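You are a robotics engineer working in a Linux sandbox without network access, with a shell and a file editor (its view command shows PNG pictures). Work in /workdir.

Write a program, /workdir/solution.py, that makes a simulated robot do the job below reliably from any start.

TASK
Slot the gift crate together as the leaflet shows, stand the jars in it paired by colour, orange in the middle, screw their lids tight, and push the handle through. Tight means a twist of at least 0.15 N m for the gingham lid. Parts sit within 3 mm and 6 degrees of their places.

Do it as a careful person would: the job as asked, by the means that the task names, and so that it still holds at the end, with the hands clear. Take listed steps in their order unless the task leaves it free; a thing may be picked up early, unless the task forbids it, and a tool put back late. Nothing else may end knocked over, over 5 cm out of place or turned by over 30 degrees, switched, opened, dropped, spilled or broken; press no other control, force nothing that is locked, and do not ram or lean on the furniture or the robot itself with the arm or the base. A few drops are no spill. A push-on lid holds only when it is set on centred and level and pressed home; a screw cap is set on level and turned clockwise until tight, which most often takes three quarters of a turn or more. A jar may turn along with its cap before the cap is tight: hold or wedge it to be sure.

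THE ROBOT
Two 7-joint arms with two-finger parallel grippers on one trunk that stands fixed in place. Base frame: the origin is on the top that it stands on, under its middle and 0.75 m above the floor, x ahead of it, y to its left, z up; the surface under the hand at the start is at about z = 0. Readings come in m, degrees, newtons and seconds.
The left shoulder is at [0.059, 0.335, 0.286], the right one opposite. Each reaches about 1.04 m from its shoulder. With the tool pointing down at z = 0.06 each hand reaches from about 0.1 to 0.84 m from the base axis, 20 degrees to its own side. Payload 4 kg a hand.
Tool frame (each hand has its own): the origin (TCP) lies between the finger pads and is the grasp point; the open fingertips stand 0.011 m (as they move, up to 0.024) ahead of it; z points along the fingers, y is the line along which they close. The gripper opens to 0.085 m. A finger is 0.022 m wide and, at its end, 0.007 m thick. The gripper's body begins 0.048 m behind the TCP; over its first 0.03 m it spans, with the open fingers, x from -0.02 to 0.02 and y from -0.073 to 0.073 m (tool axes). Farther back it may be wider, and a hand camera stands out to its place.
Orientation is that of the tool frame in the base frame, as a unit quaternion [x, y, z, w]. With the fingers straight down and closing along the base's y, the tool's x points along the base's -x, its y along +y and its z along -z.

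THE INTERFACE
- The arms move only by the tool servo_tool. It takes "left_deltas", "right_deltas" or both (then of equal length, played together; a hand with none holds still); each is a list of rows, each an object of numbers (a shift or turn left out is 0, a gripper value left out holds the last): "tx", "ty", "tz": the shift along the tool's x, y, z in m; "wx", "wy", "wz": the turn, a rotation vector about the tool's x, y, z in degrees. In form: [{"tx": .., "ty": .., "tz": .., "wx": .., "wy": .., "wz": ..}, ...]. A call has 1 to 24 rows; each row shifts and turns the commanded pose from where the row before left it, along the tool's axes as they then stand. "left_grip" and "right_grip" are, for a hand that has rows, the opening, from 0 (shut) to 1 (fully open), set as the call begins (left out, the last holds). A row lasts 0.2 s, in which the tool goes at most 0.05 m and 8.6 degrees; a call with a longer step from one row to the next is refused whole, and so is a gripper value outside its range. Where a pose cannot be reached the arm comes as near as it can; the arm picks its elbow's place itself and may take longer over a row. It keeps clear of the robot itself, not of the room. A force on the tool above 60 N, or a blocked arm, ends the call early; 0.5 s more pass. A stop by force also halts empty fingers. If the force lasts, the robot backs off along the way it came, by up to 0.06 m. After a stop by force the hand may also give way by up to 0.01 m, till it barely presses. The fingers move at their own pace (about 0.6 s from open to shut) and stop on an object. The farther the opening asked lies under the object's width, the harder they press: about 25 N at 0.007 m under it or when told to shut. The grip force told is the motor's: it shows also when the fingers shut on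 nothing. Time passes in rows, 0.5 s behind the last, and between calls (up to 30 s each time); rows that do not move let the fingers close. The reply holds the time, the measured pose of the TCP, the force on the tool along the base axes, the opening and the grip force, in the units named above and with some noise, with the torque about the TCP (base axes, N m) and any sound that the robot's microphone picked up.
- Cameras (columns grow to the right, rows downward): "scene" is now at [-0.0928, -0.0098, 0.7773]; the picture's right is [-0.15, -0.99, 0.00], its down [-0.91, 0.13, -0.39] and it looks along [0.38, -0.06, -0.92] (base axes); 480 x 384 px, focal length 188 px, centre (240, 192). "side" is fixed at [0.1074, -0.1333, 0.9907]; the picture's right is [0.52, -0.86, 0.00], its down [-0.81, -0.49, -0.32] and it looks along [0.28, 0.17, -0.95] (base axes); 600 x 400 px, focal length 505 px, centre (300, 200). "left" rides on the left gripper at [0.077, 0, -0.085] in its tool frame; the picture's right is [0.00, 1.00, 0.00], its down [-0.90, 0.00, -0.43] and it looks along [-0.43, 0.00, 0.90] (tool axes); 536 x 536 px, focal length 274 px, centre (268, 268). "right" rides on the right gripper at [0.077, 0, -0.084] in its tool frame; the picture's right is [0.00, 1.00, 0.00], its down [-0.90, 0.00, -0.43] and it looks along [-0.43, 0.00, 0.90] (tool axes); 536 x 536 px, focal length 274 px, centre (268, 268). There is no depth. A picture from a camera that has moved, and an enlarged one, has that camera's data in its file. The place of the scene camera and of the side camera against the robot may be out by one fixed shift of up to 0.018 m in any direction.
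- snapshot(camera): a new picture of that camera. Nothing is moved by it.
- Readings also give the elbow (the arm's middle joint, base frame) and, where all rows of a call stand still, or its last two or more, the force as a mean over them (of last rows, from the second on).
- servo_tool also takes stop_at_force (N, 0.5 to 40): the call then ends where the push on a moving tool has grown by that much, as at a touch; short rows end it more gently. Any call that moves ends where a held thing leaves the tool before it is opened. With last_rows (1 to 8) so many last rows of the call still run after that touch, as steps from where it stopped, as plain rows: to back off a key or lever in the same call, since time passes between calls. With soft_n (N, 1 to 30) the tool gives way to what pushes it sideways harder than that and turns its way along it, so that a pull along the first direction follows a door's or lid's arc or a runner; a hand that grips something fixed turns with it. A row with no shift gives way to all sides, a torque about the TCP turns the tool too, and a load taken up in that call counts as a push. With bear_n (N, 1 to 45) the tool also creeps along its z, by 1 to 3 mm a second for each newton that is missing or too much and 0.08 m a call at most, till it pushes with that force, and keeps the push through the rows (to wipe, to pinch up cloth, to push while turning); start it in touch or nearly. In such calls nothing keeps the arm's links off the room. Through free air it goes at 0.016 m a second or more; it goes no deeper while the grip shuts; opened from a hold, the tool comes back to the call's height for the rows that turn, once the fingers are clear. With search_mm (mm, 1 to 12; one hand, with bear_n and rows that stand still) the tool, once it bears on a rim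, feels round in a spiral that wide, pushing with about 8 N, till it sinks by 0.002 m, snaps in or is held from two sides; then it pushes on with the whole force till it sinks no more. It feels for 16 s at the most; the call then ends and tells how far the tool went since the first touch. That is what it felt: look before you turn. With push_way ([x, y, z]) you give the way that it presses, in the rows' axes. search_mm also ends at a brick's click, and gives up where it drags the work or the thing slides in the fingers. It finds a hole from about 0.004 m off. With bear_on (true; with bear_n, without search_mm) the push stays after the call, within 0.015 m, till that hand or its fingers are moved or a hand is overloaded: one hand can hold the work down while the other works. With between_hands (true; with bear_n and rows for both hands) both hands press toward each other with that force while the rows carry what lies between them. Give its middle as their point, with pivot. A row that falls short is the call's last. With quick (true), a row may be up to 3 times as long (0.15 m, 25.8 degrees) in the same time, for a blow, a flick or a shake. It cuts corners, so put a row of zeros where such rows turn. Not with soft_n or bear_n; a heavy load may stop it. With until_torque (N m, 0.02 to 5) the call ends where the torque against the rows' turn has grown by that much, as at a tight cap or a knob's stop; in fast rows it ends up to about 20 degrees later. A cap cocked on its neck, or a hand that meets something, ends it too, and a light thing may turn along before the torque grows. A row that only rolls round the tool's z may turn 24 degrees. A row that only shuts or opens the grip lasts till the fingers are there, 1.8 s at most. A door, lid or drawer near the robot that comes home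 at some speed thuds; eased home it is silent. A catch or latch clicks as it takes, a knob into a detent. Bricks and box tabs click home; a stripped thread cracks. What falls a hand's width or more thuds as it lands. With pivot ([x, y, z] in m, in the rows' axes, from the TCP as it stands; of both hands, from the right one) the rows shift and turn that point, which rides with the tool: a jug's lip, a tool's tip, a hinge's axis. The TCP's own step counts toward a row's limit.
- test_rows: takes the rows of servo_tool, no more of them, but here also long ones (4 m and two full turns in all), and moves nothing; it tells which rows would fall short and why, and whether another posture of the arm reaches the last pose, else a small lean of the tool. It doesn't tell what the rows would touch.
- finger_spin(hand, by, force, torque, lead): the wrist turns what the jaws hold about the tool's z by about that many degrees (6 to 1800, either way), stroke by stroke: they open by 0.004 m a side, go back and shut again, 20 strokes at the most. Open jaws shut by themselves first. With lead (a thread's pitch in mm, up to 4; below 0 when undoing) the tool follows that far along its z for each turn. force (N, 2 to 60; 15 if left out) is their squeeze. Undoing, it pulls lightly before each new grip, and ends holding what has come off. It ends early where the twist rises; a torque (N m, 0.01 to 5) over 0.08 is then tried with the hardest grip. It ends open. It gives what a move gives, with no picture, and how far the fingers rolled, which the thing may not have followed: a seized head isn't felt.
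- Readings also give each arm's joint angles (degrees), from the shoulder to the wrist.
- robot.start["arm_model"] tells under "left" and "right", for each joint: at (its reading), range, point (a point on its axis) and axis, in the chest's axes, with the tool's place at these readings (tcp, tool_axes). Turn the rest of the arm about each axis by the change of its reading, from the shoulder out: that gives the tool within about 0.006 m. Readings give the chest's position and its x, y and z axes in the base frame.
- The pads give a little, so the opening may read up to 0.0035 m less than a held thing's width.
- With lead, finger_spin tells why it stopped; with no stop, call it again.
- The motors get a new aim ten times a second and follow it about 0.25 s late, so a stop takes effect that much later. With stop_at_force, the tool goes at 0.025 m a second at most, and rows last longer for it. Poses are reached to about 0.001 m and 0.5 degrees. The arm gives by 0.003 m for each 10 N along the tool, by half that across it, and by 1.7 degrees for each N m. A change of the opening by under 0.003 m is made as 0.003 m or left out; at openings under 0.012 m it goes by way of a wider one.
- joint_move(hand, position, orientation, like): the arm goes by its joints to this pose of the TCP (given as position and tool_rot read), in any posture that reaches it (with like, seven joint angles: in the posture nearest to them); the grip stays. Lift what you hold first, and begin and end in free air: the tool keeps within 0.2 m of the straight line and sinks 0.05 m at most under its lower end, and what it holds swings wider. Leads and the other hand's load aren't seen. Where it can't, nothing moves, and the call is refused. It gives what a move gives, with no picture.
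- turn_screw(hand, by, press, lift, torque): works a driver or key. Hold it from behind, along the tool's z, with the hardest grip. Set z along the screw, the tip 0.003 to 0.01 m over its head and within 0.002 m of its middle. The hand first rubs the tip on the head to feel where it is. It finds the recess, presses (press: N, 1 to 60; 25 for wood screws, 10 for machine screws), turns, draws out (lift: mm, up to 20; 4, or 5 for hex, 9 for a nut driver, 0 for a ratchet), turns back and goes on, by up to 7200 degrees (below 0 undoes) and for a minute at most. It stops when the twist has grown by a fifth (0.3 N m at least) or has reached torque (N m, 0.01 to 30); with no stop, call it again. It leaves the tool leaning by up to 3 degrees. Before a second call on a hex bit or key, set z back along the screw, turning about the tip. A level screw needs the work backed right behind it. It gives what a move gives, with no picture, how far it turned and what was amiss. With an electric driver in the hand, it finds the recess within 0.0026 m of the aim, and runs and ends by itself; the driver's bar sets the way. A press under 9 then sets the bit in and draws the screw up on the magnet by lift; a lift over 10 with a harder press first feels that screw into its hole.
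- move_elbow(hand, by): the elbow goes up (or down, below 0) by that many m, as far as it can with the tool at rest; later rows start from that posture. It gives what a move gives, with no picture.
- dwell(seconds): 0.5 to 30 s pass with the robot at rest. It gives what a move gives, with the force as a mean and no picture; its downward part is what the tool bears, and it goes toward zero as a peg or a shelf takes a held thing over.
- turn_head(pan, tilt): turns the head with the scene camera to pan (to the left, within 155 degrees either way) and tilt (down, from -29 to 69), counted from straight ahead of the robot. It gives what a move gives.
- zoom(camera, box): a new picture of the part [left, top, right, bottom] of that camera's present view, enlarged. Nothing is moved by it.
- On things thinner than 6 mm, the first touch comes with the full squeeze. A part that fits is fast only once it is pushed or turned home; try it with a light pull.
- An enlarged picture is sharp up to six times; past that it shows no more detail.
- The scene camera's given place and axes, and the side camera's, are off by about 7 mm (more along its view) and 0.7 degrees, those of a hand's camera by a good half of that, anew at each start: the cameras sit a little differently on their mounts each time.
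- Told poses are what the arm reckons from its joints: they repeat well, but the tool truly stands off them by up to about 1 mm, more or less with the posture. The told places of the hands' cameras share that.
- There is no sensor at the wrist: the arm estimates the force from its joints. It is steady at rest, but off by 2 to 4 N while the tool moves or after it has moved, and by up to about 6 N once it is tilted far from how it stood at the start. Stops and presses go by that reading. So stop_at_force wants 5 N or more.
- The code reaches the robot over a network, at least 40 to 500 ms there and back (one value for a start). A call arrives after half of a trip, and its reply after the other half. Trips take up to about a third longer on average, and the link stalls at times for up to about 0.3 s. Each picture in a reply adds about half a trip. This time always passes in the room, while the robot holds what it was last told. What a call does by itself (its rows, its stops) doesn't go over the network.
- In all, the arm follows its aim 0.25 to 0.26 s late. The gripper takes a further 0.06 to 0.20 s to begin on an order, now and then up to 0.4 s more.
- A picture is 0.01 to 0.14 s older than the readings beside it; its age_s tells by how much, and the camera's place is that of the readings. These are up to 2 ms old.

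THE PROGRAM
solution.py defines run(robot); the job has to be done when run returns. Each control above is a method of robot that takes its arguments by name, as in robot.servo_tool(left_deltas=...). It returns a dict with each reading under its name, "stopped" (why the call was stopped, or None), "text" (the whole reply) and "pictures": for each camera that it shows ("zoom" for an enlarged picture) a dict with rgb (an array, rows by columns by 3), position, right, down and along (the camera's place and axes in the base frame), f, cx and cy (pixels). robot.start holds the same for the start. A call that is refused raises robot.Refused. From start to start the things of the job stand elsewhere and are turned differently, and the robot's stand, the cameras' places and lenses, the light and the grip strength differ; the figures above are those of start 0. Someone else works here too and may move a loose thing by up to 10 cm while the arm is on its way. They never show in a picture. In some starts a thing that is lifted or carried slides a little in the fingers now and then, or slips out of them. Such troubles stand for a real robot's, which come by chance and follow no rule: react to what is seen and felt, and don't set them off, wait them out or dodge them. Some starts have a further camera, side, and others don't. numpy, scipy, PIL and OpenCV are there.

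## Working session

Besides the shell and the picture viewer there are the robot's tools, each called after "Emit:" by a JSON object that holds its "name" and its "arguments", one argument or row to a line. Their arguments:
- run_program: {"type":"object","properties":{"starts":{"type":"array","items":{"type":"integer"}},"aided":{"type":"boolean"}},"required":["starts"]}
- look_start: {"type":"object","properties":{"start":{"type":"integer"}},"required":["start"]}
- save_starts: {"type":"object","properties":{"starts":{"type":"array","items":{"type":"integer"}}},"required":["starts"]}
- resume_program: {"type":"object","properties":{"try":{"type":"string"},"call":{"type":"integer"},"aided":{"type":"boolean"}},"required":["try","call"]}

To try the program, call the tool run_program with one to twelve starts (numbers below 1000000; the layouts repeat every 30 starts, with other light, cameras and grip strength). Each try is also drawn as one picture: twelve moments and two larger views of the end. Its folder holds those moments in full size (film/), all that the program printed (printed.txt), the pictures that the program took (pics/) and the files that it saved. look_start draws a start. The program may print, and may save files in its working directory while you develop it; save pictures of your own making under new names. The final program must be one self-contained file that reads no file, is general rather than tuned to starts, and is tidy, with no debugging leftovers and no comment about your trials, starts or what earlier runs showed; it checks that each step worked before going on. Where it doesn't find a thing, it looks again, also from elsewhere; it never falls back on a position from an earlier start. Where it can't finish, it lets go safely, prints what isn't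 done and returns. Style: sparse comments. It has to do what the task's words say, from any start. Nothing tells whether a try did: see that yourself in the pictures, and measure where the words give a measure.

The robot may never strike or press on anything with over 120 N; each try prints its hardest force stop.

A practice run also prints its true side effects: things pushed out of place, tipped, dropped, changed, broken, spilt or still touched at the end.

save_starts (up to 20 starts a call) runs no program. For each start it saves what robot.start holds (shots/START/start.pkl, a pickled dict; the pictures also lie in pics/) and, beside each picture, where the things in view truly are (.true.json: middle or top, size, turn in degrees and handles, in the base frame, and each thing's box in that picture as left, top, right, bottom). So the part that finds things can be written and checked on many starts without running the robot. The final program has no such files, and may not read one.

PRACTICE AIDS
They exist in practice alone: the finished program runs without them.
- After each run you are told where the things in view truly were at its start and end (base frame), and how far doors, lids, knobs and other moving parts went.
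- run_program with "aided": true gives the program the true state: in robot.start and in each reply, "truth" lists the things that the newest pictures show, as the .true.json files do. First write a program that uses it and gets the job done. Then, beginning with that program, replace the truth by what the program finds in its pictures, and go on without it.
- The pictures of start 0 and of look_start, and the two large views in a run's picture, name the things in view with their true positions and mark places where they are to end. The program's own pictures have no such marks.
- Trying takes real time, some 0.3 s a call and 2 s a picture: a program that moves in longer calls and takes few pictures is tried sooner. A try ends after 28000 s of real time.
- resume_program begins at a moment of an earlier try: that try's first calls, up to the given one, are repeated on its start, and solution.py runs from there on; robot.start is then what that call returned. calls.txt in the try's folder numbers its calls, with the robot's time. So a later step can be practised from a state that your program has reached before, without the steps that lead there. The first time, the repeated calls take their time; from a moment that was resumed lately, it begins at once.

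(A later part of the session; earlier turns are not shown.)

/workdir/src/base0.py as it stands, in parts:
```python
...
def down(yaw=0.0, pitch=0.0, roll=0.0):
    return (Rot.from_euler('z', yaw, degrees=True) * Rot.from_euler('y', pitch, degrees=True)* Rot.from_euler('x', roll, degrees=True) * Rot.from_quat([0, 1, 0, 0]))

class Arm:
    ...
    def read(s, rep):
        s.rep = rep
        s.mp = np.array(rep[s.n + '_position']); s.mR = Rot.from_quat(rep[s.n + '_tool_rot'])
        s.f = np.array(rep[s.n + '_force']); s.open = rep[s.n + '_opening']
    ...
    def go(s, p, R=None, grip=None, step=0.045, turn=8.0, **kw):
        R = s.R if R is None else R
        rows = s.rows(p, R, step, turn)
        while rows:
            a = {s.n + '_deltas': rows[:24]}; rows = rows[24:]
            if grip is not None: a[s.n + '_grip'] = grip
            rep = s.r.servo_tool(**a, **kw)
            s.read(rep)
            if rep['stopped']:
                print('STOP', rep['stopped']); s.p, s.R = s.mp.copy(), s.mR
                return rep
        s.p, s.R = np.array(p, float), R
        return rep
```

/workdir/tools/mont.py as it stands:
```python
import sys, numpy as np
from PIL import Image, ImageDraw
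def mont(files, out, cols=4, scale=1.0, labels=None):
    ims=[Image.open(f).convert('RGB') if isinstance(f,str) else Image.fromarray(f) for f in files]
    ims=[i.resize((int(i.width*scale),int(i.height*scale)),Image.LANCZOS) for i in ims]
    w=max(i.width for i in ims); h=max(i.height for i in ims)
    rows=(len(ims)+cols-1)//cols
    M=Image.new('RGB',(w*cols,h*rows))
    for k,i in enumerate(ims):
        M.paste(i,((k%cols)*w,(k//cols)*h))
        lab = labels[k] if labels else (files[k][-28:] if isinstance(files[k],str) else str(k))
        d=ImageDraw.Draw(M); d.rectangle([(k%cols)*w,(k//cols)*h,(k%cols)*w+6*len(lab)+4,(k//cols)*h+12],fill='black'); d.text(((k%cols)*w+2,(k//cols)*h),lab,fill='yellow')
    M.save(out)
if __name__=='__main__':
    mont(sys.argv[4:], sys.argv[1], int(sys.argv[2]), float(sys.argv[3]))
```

View /workdir/v/b.png

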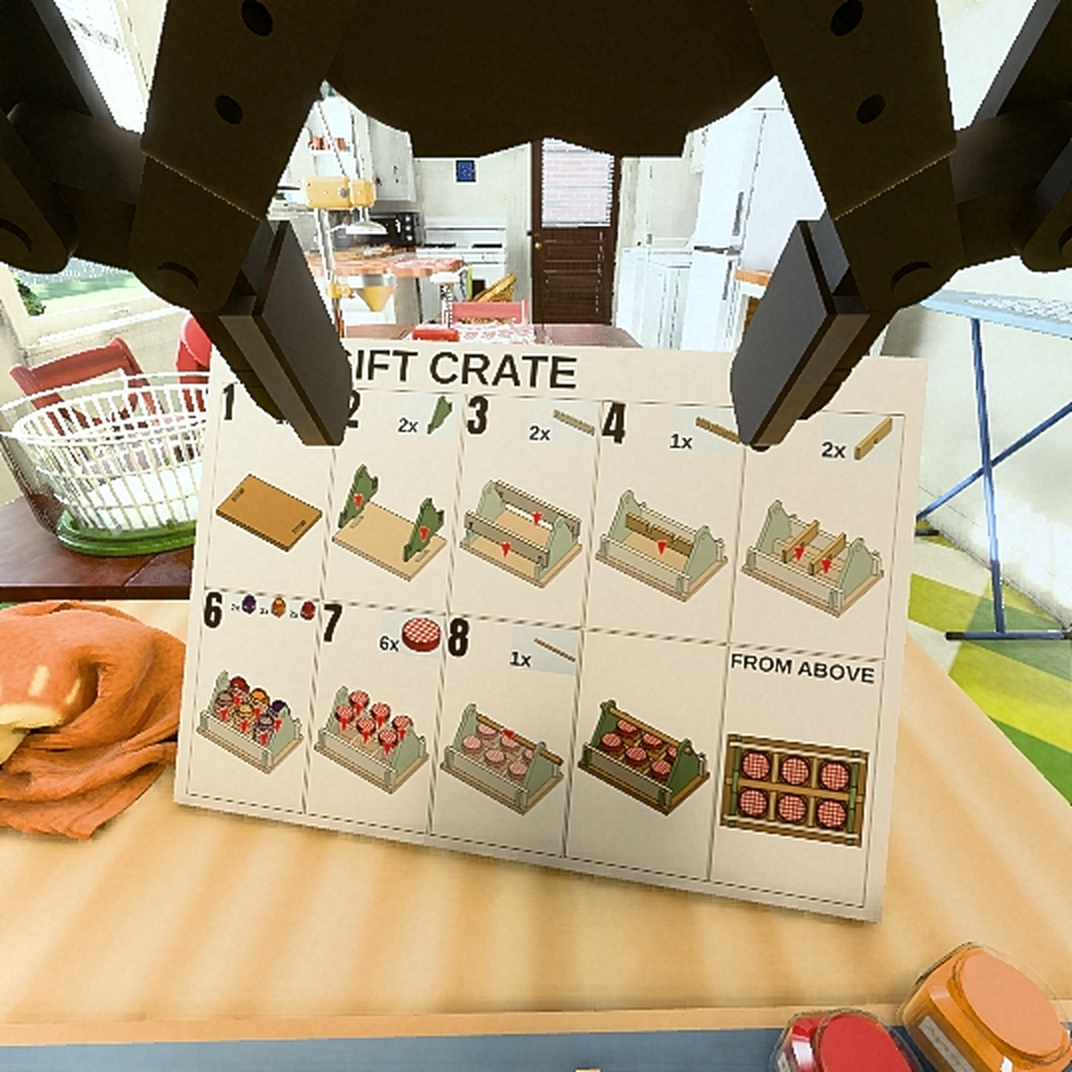

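View /workdir/v/m0.png

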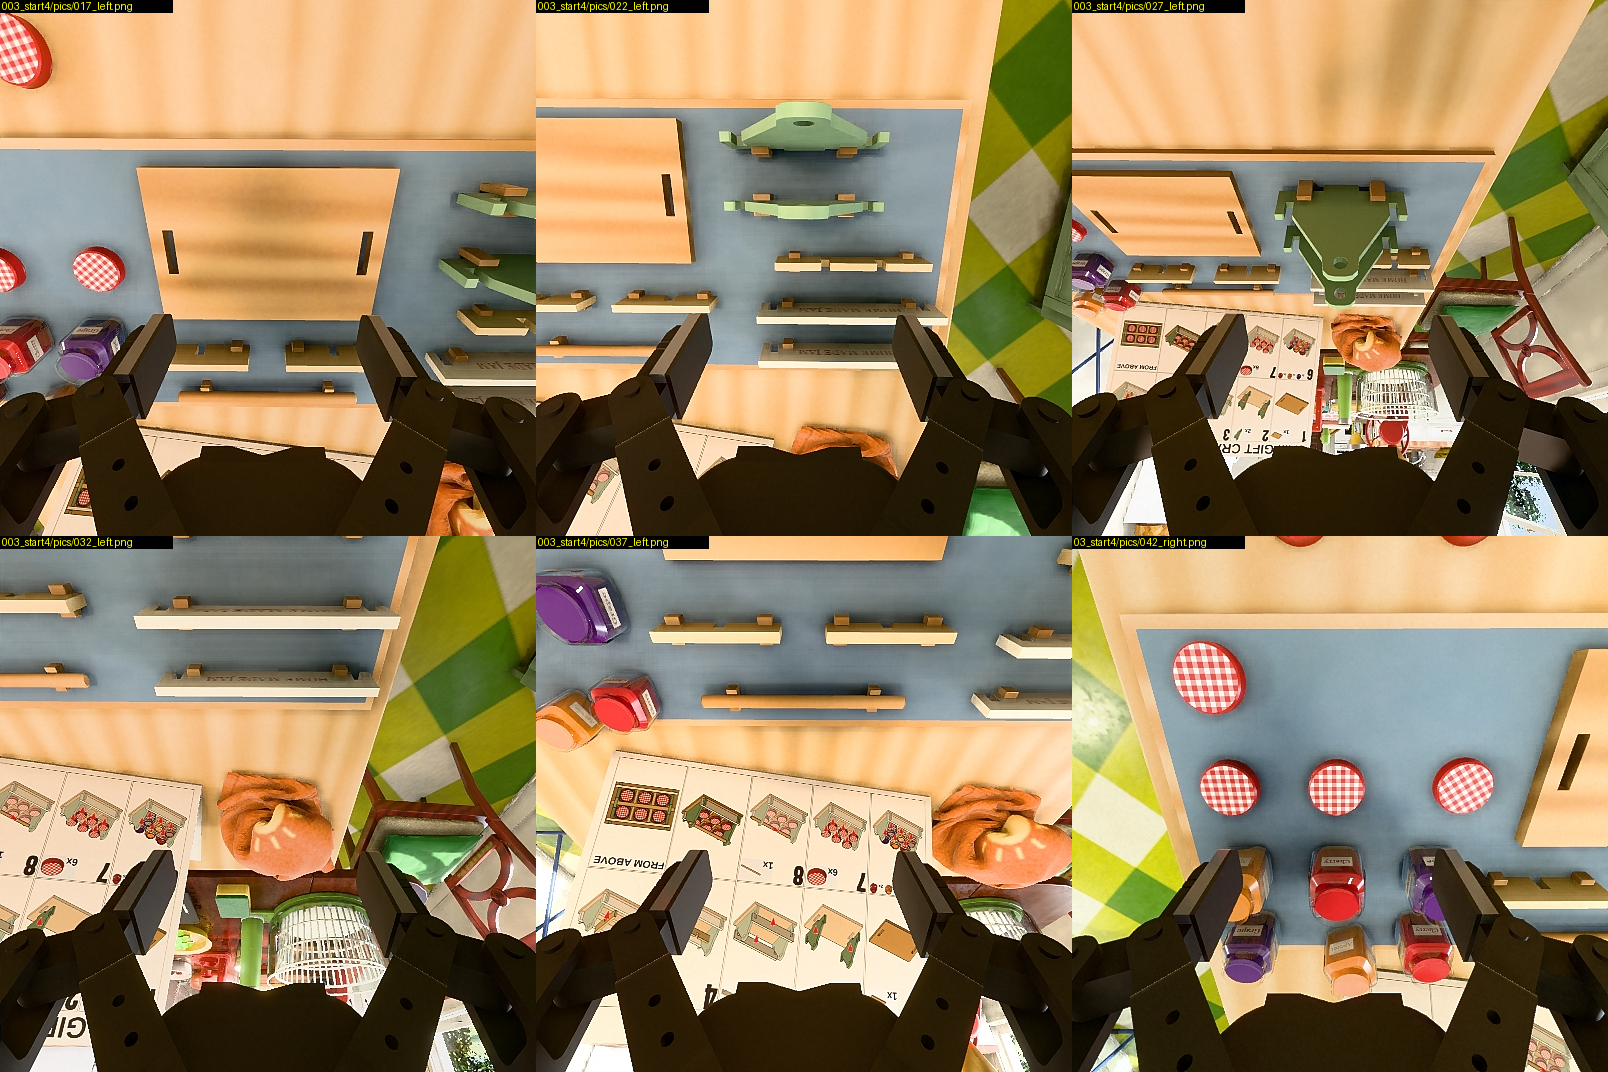

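View /workdir/runs/003_start4/pics/006_zoom.png

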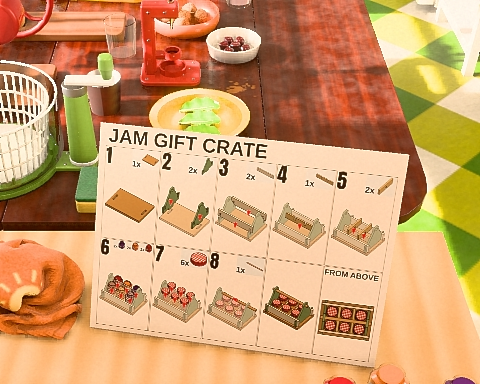

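```bash
cd /workdir && python3 - <<'EOF'
import re
s=open('src/base0.py').read()
s=s.replace("            if rep['stopped']:\n","            if rep['stopped'] or 'out of reach' in rep['text']:\n                print([l for l in rep['text'].split(chr(10)) if 'reach' in l])\n")
s+='''
def proj(pic, P):
    d = np.array(P) - np.array(pic['position'])
    z = d @ np.array(pic['along'])
    return np.array([pic['cx'] + pic['f'] * (d @ np.array(pic['right'])) / z, pic['cy'] + pic['f'] * (d @ np.array(pic['down'])) / z])

def zoom_at(robot, cam, P, half):
    pic = robot.snapshot(camera=cam)['pictures'][cam]
    for Q in np.atleast_2d(P):
        u = proj(pic, Q)
        u = np.clip(u, half, 536 - half)
        robot.zoom(camera=cam, box=[int(u[0] - half), int(u[1] - half), int(u[0] + half), int(u[1] + half)])
'''
open('src/base0.py','w').write(s)
EOF
cat src/base0.py > solution.py; cat >> solution.py <<'EOF'

def run(robot):
    L, R = Arm(robot, 'left'), Arm(robot, 'right')
    L.go([0.40, 0.3, 0.33], down(90))
    R.go([0.55, -0.05, 0.3], down(-1, -35))
    R.go([0.55, -0.05, 0.34], down(-1, -35))
    robot.snapshot(camera='right')
    for x in (70, 160, 250, 340):
        robot.zoom(camera='right', box=[x, 30, x + 120, 150])
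        robot.zoom(camera='right', box=[x, 140, x + 120, 260])
    R.go([0.40, -0.20, 0.3], down(0))
    R.go([0.40, -0.10, 0.22], down(60, 0))
    R.go([0.40, -0.10, 0.22], down(90, -55))
    print(R.rep['text'])
    for name, c, top, h in [('end', (0.348, 0.22), 0.135, 0.126), ('side', (0.463, 0.27), 0.047, 0.038), ('long', (0.408, 0.27), 0.039, 0.03), ('short', (0.455, 0.07), 0.039, 0.03)]:
        z = top - 0.002
        L.go([c[0], c[1], 0.3], down(90), grip=0.3)
        L.go([c[0], c[1], z + 0.03])
        L.go([c[0], c[1], z], step=0.01)
        rep = L.go(L.p, grip=0.0)
        print(name, rep['text'])
        L.go([c[0], c[1], z + 0.03], step=0.01)
        L.go([c[0], c[1], 0.3])
        L.go([0.40, 0.13, 0.17 + h / 2], down(180))
        print(L.rep['truth'])
        zoom_at(robot, 'right', [[0.40, 0.13, 0.17]], 110)
        if name != 'short':
            zoom_at(robot, 'right', [[0.34, 0.13, 0.16], [0.46, 0.13, 0.16]], 50)
        robot.snapshot(camera='left')
        L.go([0.40, 0.13, 0.3], down(180))
        L.go([0.40, 0.13, 0.3], down(90))
        L.go([0.40, 0.13, 0.17 + h / 2], down(10))
        zoom_at(robot, 'right', [[0.40, 0.13, 0.17]], 110)
        L.go([0.40, 0.13, 0.3])
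        L.go([c[0], c[1], 0.3], down(90))
        L.go([c[0], c[1], z + 0.03])
        L.go([c[0], c[1], z], step=0.01, stop_at_force=10)
        L.go(L.p, grip=0.3)
        L.go([c[0], c[1], 0.3])
EOF
```

```text
(no output)
```

Emit:
{"name": "run_program", "arguments": {
  "starts": [4],
  "aided": true
}}

```text
start 4: the program ran to its end; ended at 166 s after 108 calls; force stops 0; side effects: none; picture: runs/004_start4/film.png
truly, at the start (base frame, m): crate end middle [0.348, 0.22, 0.072], turned -90.0 degrees; crate side middle [0.515, 0.27, 0.028], turned -90.0 degrees; short divider middle [0.455, 0.07, 0.024], turned -90.0 degrees; crate end middle [0.292, 0.22, 0.072], turned -90.0 degrees; crate side middle [0.463, 0.27, 0.028], turned -90.0 degrees; short divider middle [0.455, -0.07, 0.024], turned -90.0 degrees; long divider middle [0.408, 0.27, 0.024], turned -90.0 degrees; little cherry jam jar middle [0.513, -0.17, 0.035], turned -90.0 degrees; little cherry jam jar middle [0.437, -0.25, 0.035], turned -90.0 degrees; little apricot jam jar middle [0.533, -0.238, 0.035], turned -67.0 degrees; little apricot jam jar middle [0.437, -0.33, 0.035], turned -90.0 degrees; little grape jam jar middle [0.513, -0.33, 0.035], turned -90.0 degrees; little grape jam jar middle [0.437, -0.17, 0.035], turned -90.0 degrees; crate handle middle [0.515, 0.0, 0.023], turned 0.0 degrees; gingham lid middle [0.36, -0.155, 0.015], turned -143.0 degrees; gingham lid middle [0.196, -0.176, 0.006], turned 12.0 degrees
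truly, at the end (base frame, m): crate end middle [0.348, 0.225, 0.072], turned -90.0 degrees; crate side middle [0.515, 0.27, 0.028], turned -90.0 degrees; short divider middle [0.455, 0.07, 0.024], turned -90.0 degrees; crate end middle [0.292, 0.22, 0.072], turned -90.0 degrees; crate side middle [0.462, 0.27, 0.028], turned -90.0 degrees; short divider middle [0.455, -0.07, 0.024], turned -90.0 degrees; long divider middle [0.408, 0.27, 0.024], turned -90.0 degrees; little cherry jam jar middle [0.513, -0.17, 0.035], turned -90.0 degrees; little cherry jam jar middle [0.437, -0.25, 0.035], turned -90.0 degrees; little apricot jam jar middle [0.533, -0.238, 0.035], turned -67.0 degrees; little apricot jam jar middle [0.437, -0.33, 0.035], turned -90.0 degrees; little grape jam jar middle [0.513, -0.33, 0.035], turned -90.0 degrees; little grape jam jar middle [0.437, -0.17, 0.035], turned -90.0 degrees; crate handle middle [0.515, 0.0, 0.023], turned 0.0 degrees; gingham lid middle [0.36, -0.155, 0.015], turned -143.0 degrees; gingham lid middle [0.196, -0.176, 0.006], turned 12.0 degrees
z of: [170.0, -280.0]
chest position: [-0.0001, -0.0, 0.2858]
chest axes: [[1.0, 0.0, 0.0], [0.0, 1.0, 0.0], [0.0, 0.0, 1.0]]
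head pan, tilt: [5.0, 61.0]
[{'name': 'crate end', 'centre': [0.348, 0.225, 0.072], 'size': [0.14, 0.008, 0.126], 'yaw': -90.0, 'tilt': 0, 'foot_top_z': [0.009, 0.135]}, {'name': 'crate side', 'centre': [0.515, 0.27, 0.028], 'size': [0.196, 0.008, 0.038], 'yaw': -90.0, 'tilt': 0, 'foot_top_z': [0.009, 0.047]}, {'name': 'short divider', 'centre': [0.4, 0.131, 0.172], 'size': [0.102, 0.008, 0.03], 'yaw': 0.0, 'tilt': 0, 'foot_top_z': [0.157, 0.187]}, {'name': 'crate end', 'centre': [0.292, 0.22, 0.072], 'size': [0.14, 0.008, 0.126], 'yaw': -90.0, 'tilt': 0, 'foot_top_z': [0.009, 0.135]}, {'name': 'crate side', 'centre': [0.462, 0.27, 0.028], 'size': [0.196, 0.008, 0.038], 'yaw': -90.0, 'tilt': 0, 'foot_top_z': [0.009, 0.047]}, {'name': 'short divider', 'centre': [0.455, -0.07, 0.024], 'size': [0.102, 0.008, 0.03], 'yaw': -90.0, 'tilt': 0, 'foot_top_z': [0.009, 0.039]}, {'name': 'long divider', 'centre': [0.408, 0.27, 0.024], 'size': [0.158, 0.008, 0.03], 'yaw': -90.0, 'tilt': 0, 'foot_top_z': [0.009, 0.039]}, {'name': 'little cherry jam jar', 'centre': [0.513, -0.17, 0.035], 'size': [0.044, 0.044, 0.052], 'yaw': -90.0, 'tilt': 0, 'foot_top_z': [0.009, 0.061]}, {'name': 'little cherry jam jar', 'centre': [0.437, -0.25, 0.035], 'size': [0.044, 0.044, 0.052], 'yaw': -90.0, 'tilt': 0, 'foot_top_z': [0.009, 0.061]}, {'name': 'little apricot jam jar', 'centre': [0.533, -0.238, 0.035], 'size': [0.044, 0.044, 0.052], 'yaw': -67.0, 'tilt': 0, 'foot_top_z': [0.009, 0.061]}, {'name': 'little apricot jam jar', 'centre': [0.437, -0.33, 0.035], 'size': [0.044, 0.044, 0.052], 'yaw': -90.0, 'tilt': 0, 'foot_top_z': [0.009, 0.061]}, {'name': 'little grape jam jar', 'centre': [0.513, -0.33, 0.035], 'size': [0.044, 0.044, 0.052], 'yaw': -90.0, 'tilt': 0, 'foot_top_z': [0.009, 0.061]}, {'name':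 'little grape jam jar', 'centre': [0.437, -0.17, 0.035], 'size': [0.044, 0.044, 0.052], 'yaw': -90.0, 'tilt': 0, 'foot_top_z': [0.009, 0.061]}, {'name': 'crate handle', 'centre': [0.515, 0.0, 0.023], 'size': [0.012, 0.012, 0.2], 'yaw': 0.0, 'tilt': 90, 'foot_top_z': [0.017, 0.029]}, {'name': 'gingham lid', 'centre': [0.36, -0.155, 0.015], 'size': [0.042, 0.042, 0.011], 'yaw': -143.0, 'tilt': 0, 'foot_top_z': [0.009, 0.02]}, {'name': 'gingham lid', 'centre': [0.196, -0.176, 0.006], 'size': [0.042, 0.042, 0.011], 'yaw': 12.0, 'tilt': 0, 'foot_top_z': [0.0, 0.011]}]
```

```bash
cd /workdir; ls runs/004_start4/pics/*.png | xargs -n1 basename | tr '\n' ' '; grep -v "^\[{" runs/004_start4/printed.txt | grep -E "left_(pos|open|grip|force)|STOP|reach|time|sound" | head -40; grep "^\[{" runs/004_start4/printed.txt | python3 -c "
import sys
for l in sys.stdin:
    for t in eval(l):
        if t['centre'][2]>0.1: print(t)
"; python3 - <<'EOF'
import glob,sys
sys.path.insert(0,'tools')
from mont import mont
from PIL import Image
import numpy as np
fs=sorted(glob.glob('runs/004_start4/pics/*_zoom.png'))
ims=[np.array(Image.open(f).convert('RGB').rotate(180)) for f in fs]
o=[7,5,3,1,6,4,2,0]
mont([ims[i] for i in o],'v/m0.png',4,0.9,[fs[i][-12:] for i in o])
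mont(ims[8:],'v/m1.png',4,0.9,[f[-12:] for f in fs[8:]])
EOF
```

```text
000_left.png 000_right.png 000_scene.png 000_side.png 005_right.png 006_zoom.png 007_zoom.png 008_zoom.png 009_zoom.png 010_zoom.png 011_zoom.png 012_zoom.png 014_zoom.png 028_right.png 029_zoom.png 030_right.png 031_zoom.png 032_zoom.png 033_left.png 038_right.png 039_zoom.png 057_right.png 058_zoom.png 059_right.png 060_zoom.png 061_zoom.png 063_left.png 068_right.png 069_zoom.png 087_right.png 088_zoom.png 089_right.png 090_zoom.png 091_zoom.png 093_left.png 098_right.png 099_zoom.png 116_right.png 117_zoom.png 118_left.png 123_right.png 124_zoom.png time_s: 20.1
left_position: [0.3999, 0.3, 0.3303]
left_force: [-1.5, 0.7, -0.4]
left_opening: 0.0852
left_gripper_force: 0.0
end time_s: 26.6
left_position: [0.348, 0.22, 0.1336]
left_force: [-0.4, 0.3, -1.1]
left_opening: 0.008
left_gripper_force: 24.7
STOP stopped in row 3 (left hand): the force on the tool changed by as much as was asked; the commanded pose now lies on the row's line, as far along as the tool got
side time_s: 61.3
left_position: [0.4627, 0.2707, 0.045]
left_force: [1.4, 0.2, -1.7]
left_opening: 0.008
left_gripper_force: 24.8
long time_s: 97.6
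left_position: [0.4076, 0.2703, 0.0371]
left_force: [1.1, 1.8, -0.5]
left_opening: 0.008
left_gripper_force: 24.8
STOP stopped in row 4 (left hand): the force on the tool changed by as much as was asked; the commanded pose now lies on the row's line, as far along as the tool got
short time_s: 136.8
left_position: [0.4544, 0.0707, 0.0372]
left_force: [-0.3, 1.9, -2.7]
left_opening: 0.008
left_gripper_force: 24.8
{'name': 'crate end', 'centre': [0.4, 0.129, 0.171], 'size': [0.14, 0.008, 0.126], 'yaw': 0.0, 'tilt': 0, 'foot_top_z': [0.108, 0.234]}
{'name': 'crate side', 'centre': [0.401, 0.131, 0.173], 'size': [0.196, 0.008, 0.038], 'yaw': 0.0, 'tilt': 0, 'foot_top_z': [0.154, 0.193]}
{'name': 'long divider', 'centre': [0.401, 0.131, 0.173], 'size': [0.158, 0.008, 0.03], 'yaw': 0.0, 'tilt': 1, 'foot_top_z': [0.157, 0.189]}
{'name': 'short divider', 'centre': [0.4, 0.131, 0.172], 'size': [0.102, 0.008, 0.03], 'yaw': 0.0, 'tilt': 0, 'foot_top_z': [0.157, 0.187]}
```

View /workdir/v/m0.png

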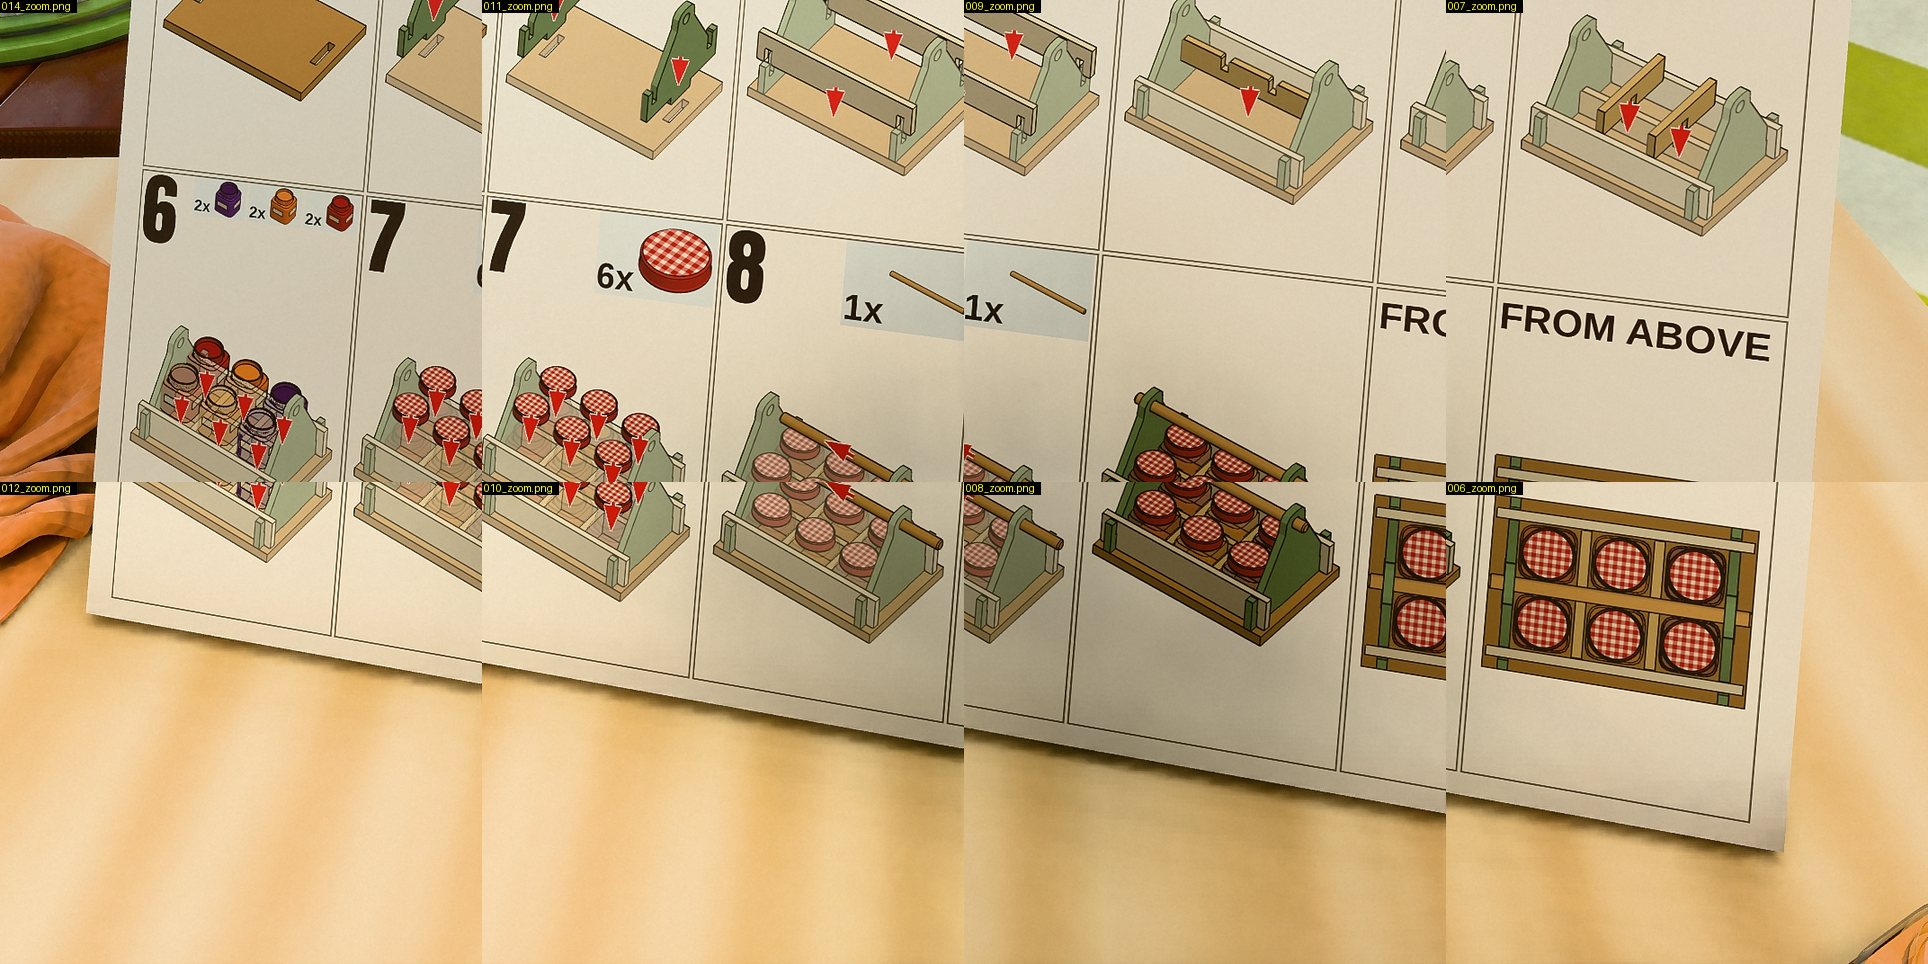

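View /workdir/v/m1.png

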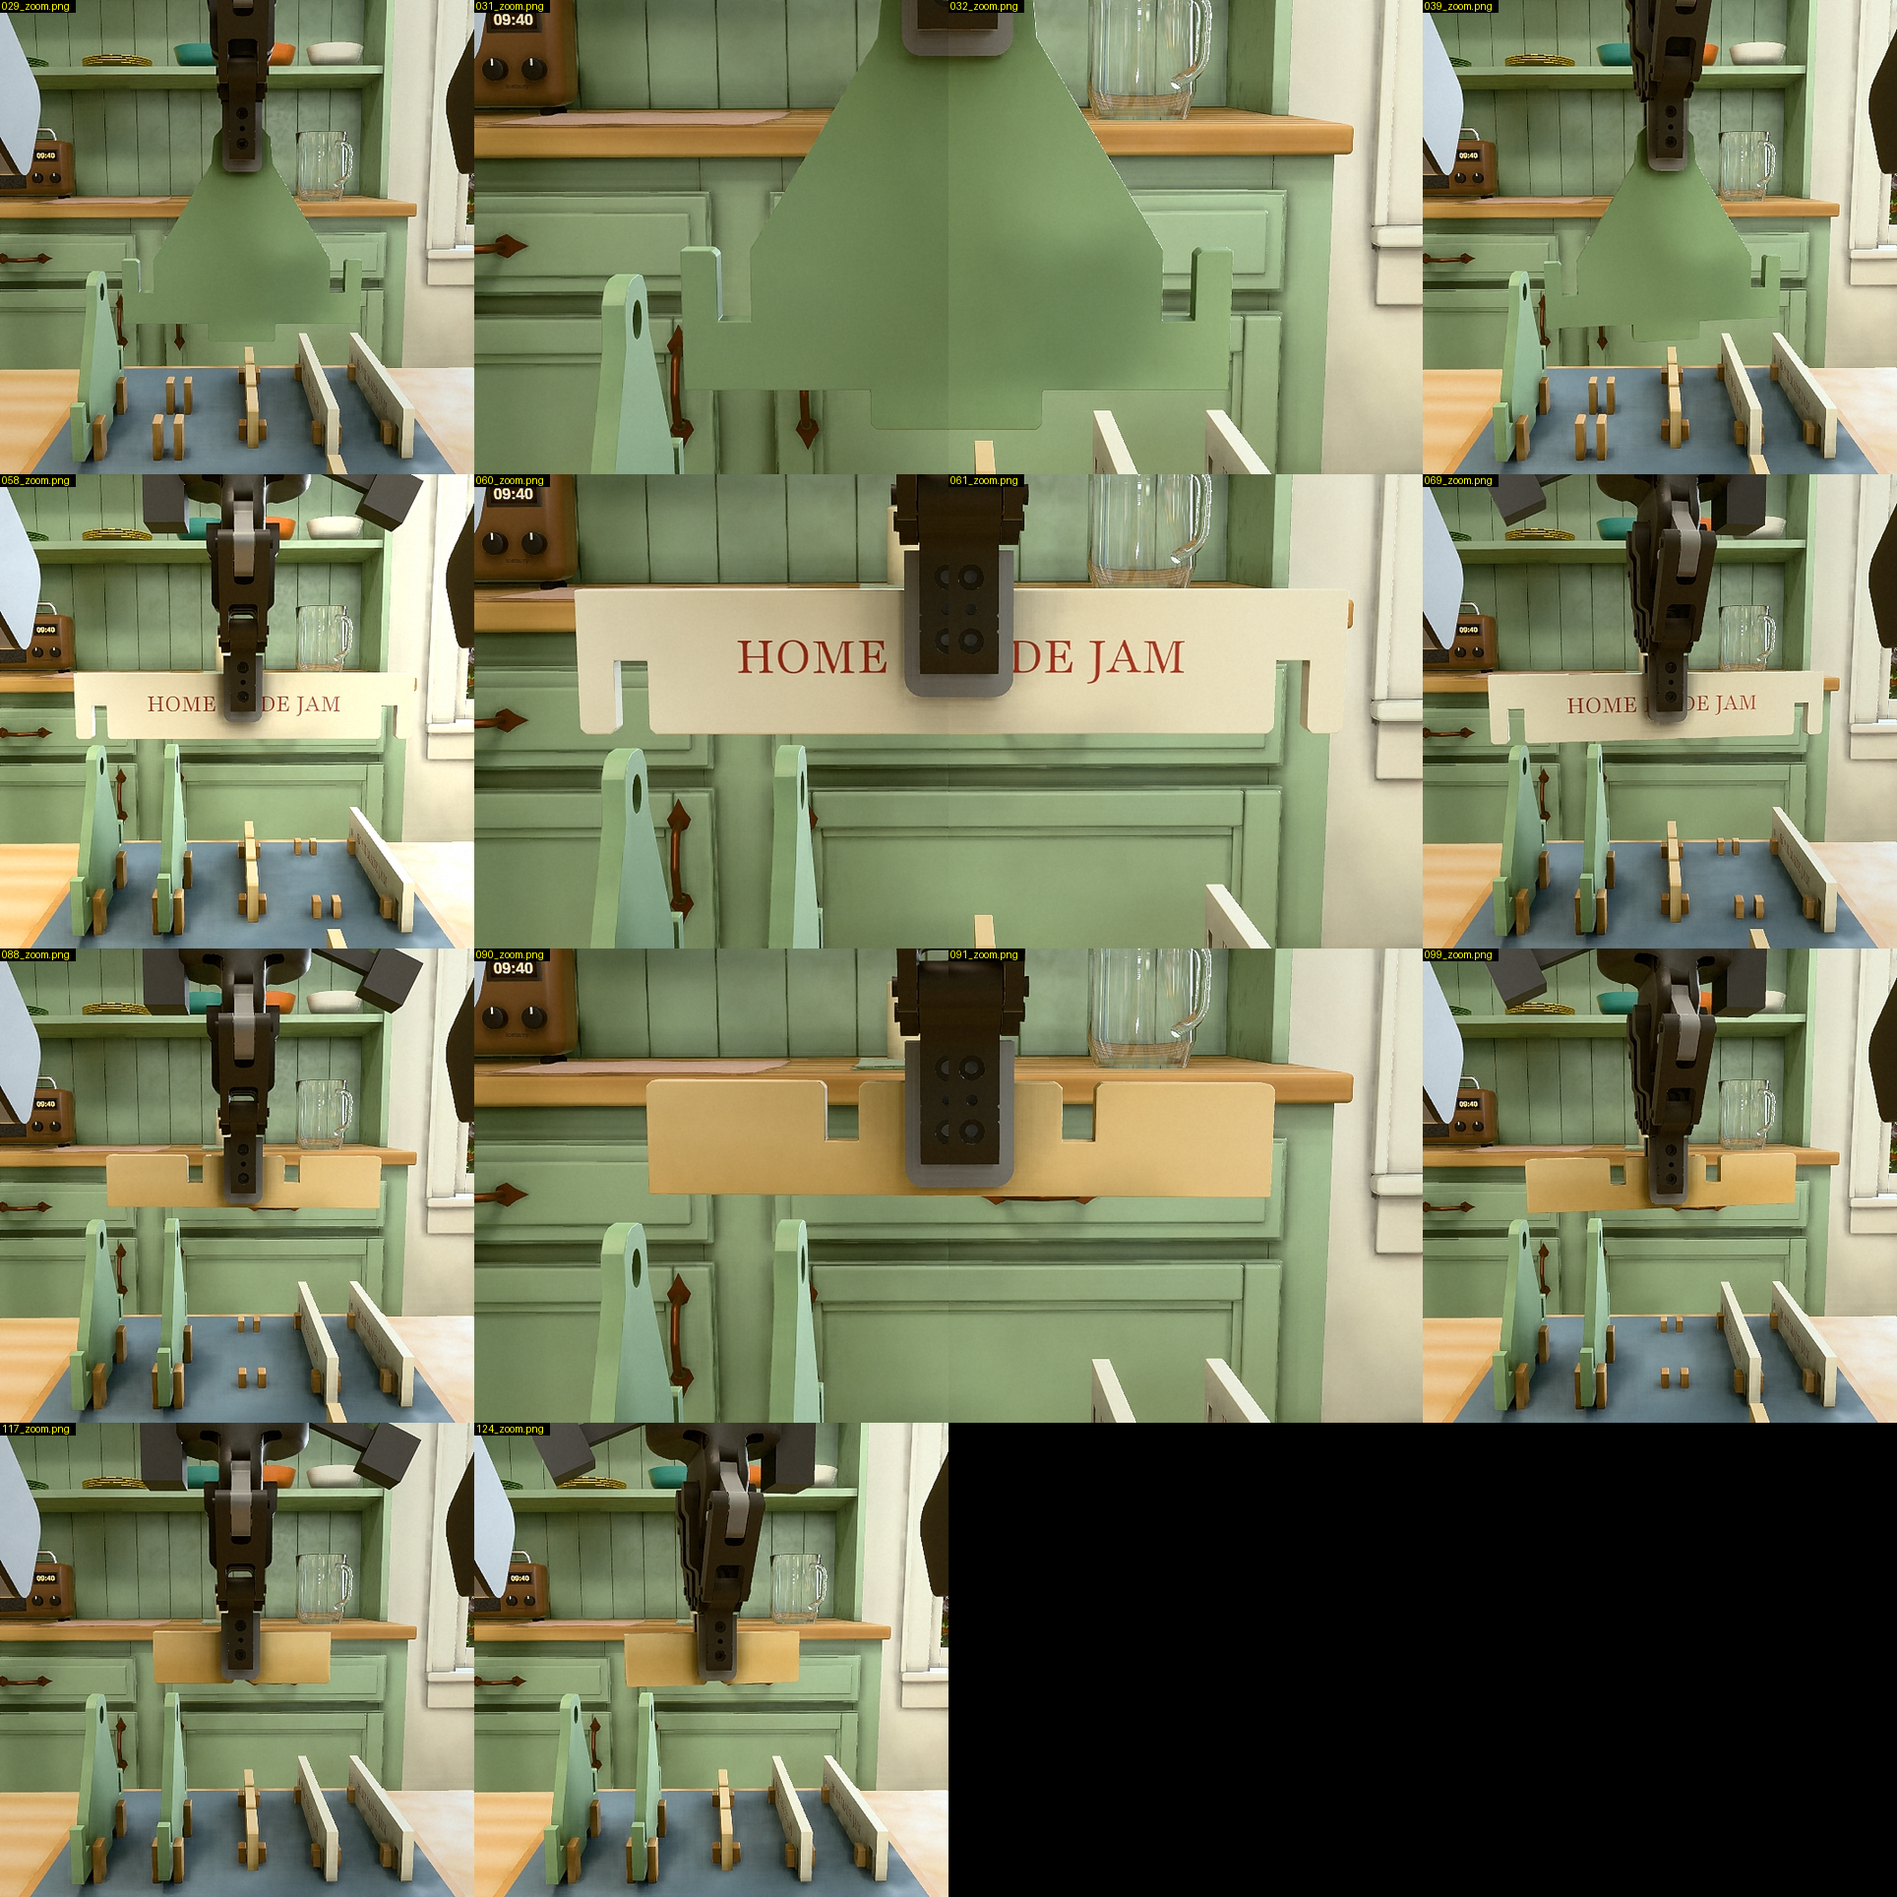

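```bash
cd /workdir && cat > tools/util.py <<'EOF'
import json, numpy as np, cv2
from PIL import Image
def load(path):
    path=path.replace('.png','').replace('.json','')
    d=json.load(open(path+'.json')); d={k:(np.array(v) if isinstance(v,list) else v) for k,v in d.items()}
    d['rgb']=np.array(Image.open(path+'.png').convert('RGB')); return d
def proj(pic,P):
    d=np.asarray(P)-pic['position']; z=d@pic['along']
    return np.stack([pic['cx']+pic['f']*(d@pic['right'])/z, pic['cy']+pic['f']*(d@pic['down'])/z],-1)
def rect(pic,o,a,b,ra,rb,res):
    A=np.arange(ra[0],ra[1],res)+res/2; B=np.arange(rb[1],rb[0],-res)-res/2
    P=np.array(o)+A[None,:,None]*np.array(a)+B[:,None,None]*np.array(b)
    u=(proj(pic,P)-0.5).astype(np.float32)
    return cv2.remap(pic['rgb'],u[...,0],u[...,1],cv2.INTER_CUBIC)
def grid(im,ra,rb,res,step=0.01):
    im=im.copy(); ov=im.copy()
    for v in np.arange(np.ceil(ra[0]/step)*step,ra[1],step):
        x=int(round((v-ra[0])/res)); cv2.line(ov,(x,0),(x,im.shape[0]),(0,0,255),1); cv2.putText(im,'%d'%round(v*1000),(x+2,12),0,0.4,(255,0,255),1); cv2.putText(ov,'%d'%round(v*1000),(x+2,12),0,0.4,(255,0,255),1)
    for v in np.arange(np.ceil(rb[0]/step)*step,rb[1],step):
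        y=int(round((rb[1]-v)/res)); cv2.line(ov,(0,y),(im.shape[1],y),(0,0,255),1); cv2.putText(im,'%d'%round(v*1000),(2,y-2),0,0.4,(255,0,255),1); cv2.putText(ov,'%d'%round(v*1000),(2,y-2),0,0.4,(255,0,255),1)
    return cv2.addWeighted(im,0.65,ov,0.35,0)
def save(p,im): Image.fromarray(im).save(p)
EOF
python3 - <<'EOF'
import sys; sys.path.insert(0,'tools')
from util import *
p='runs/004_start4/pics/'
def comb(fs,o,ra,rb,res):
    out=None
    for f in fs:
        im=rect(load(p+f+'_zoom'),o,[1,0,0],[0,0,1],ra,rb,res)
        if out is None: out=im
        else:
            m=cv2.erode((im.sum(2)>0).astype(np.uint8),np.ones((15,15)))>0; out[m]=im[m]
    return grid(out,ra,rb,res)
save('v/a.png',comb(['029','031','032'],[0.4,0.125,0.108],(-0.08,0.08),(-0.01,0.135),0.0001))
a=comb(['058','060','061'],[0.401,0.127,0.154],(-0.11,0.11),(-0.01,0.05),0.000125)
b=comb(['088','090','091'],[0.401,0.127,0.158],(-0.11,0.11),(-0.01,0.04),0.000125)
c=comb(['117'],[0.4,0.127,0.157],(-0.11,0.11),(-0.01,0.13),0.000125)
save('v/b.png',np.vstack([a,b,c]))
EOF
```

```text
(no output)
```

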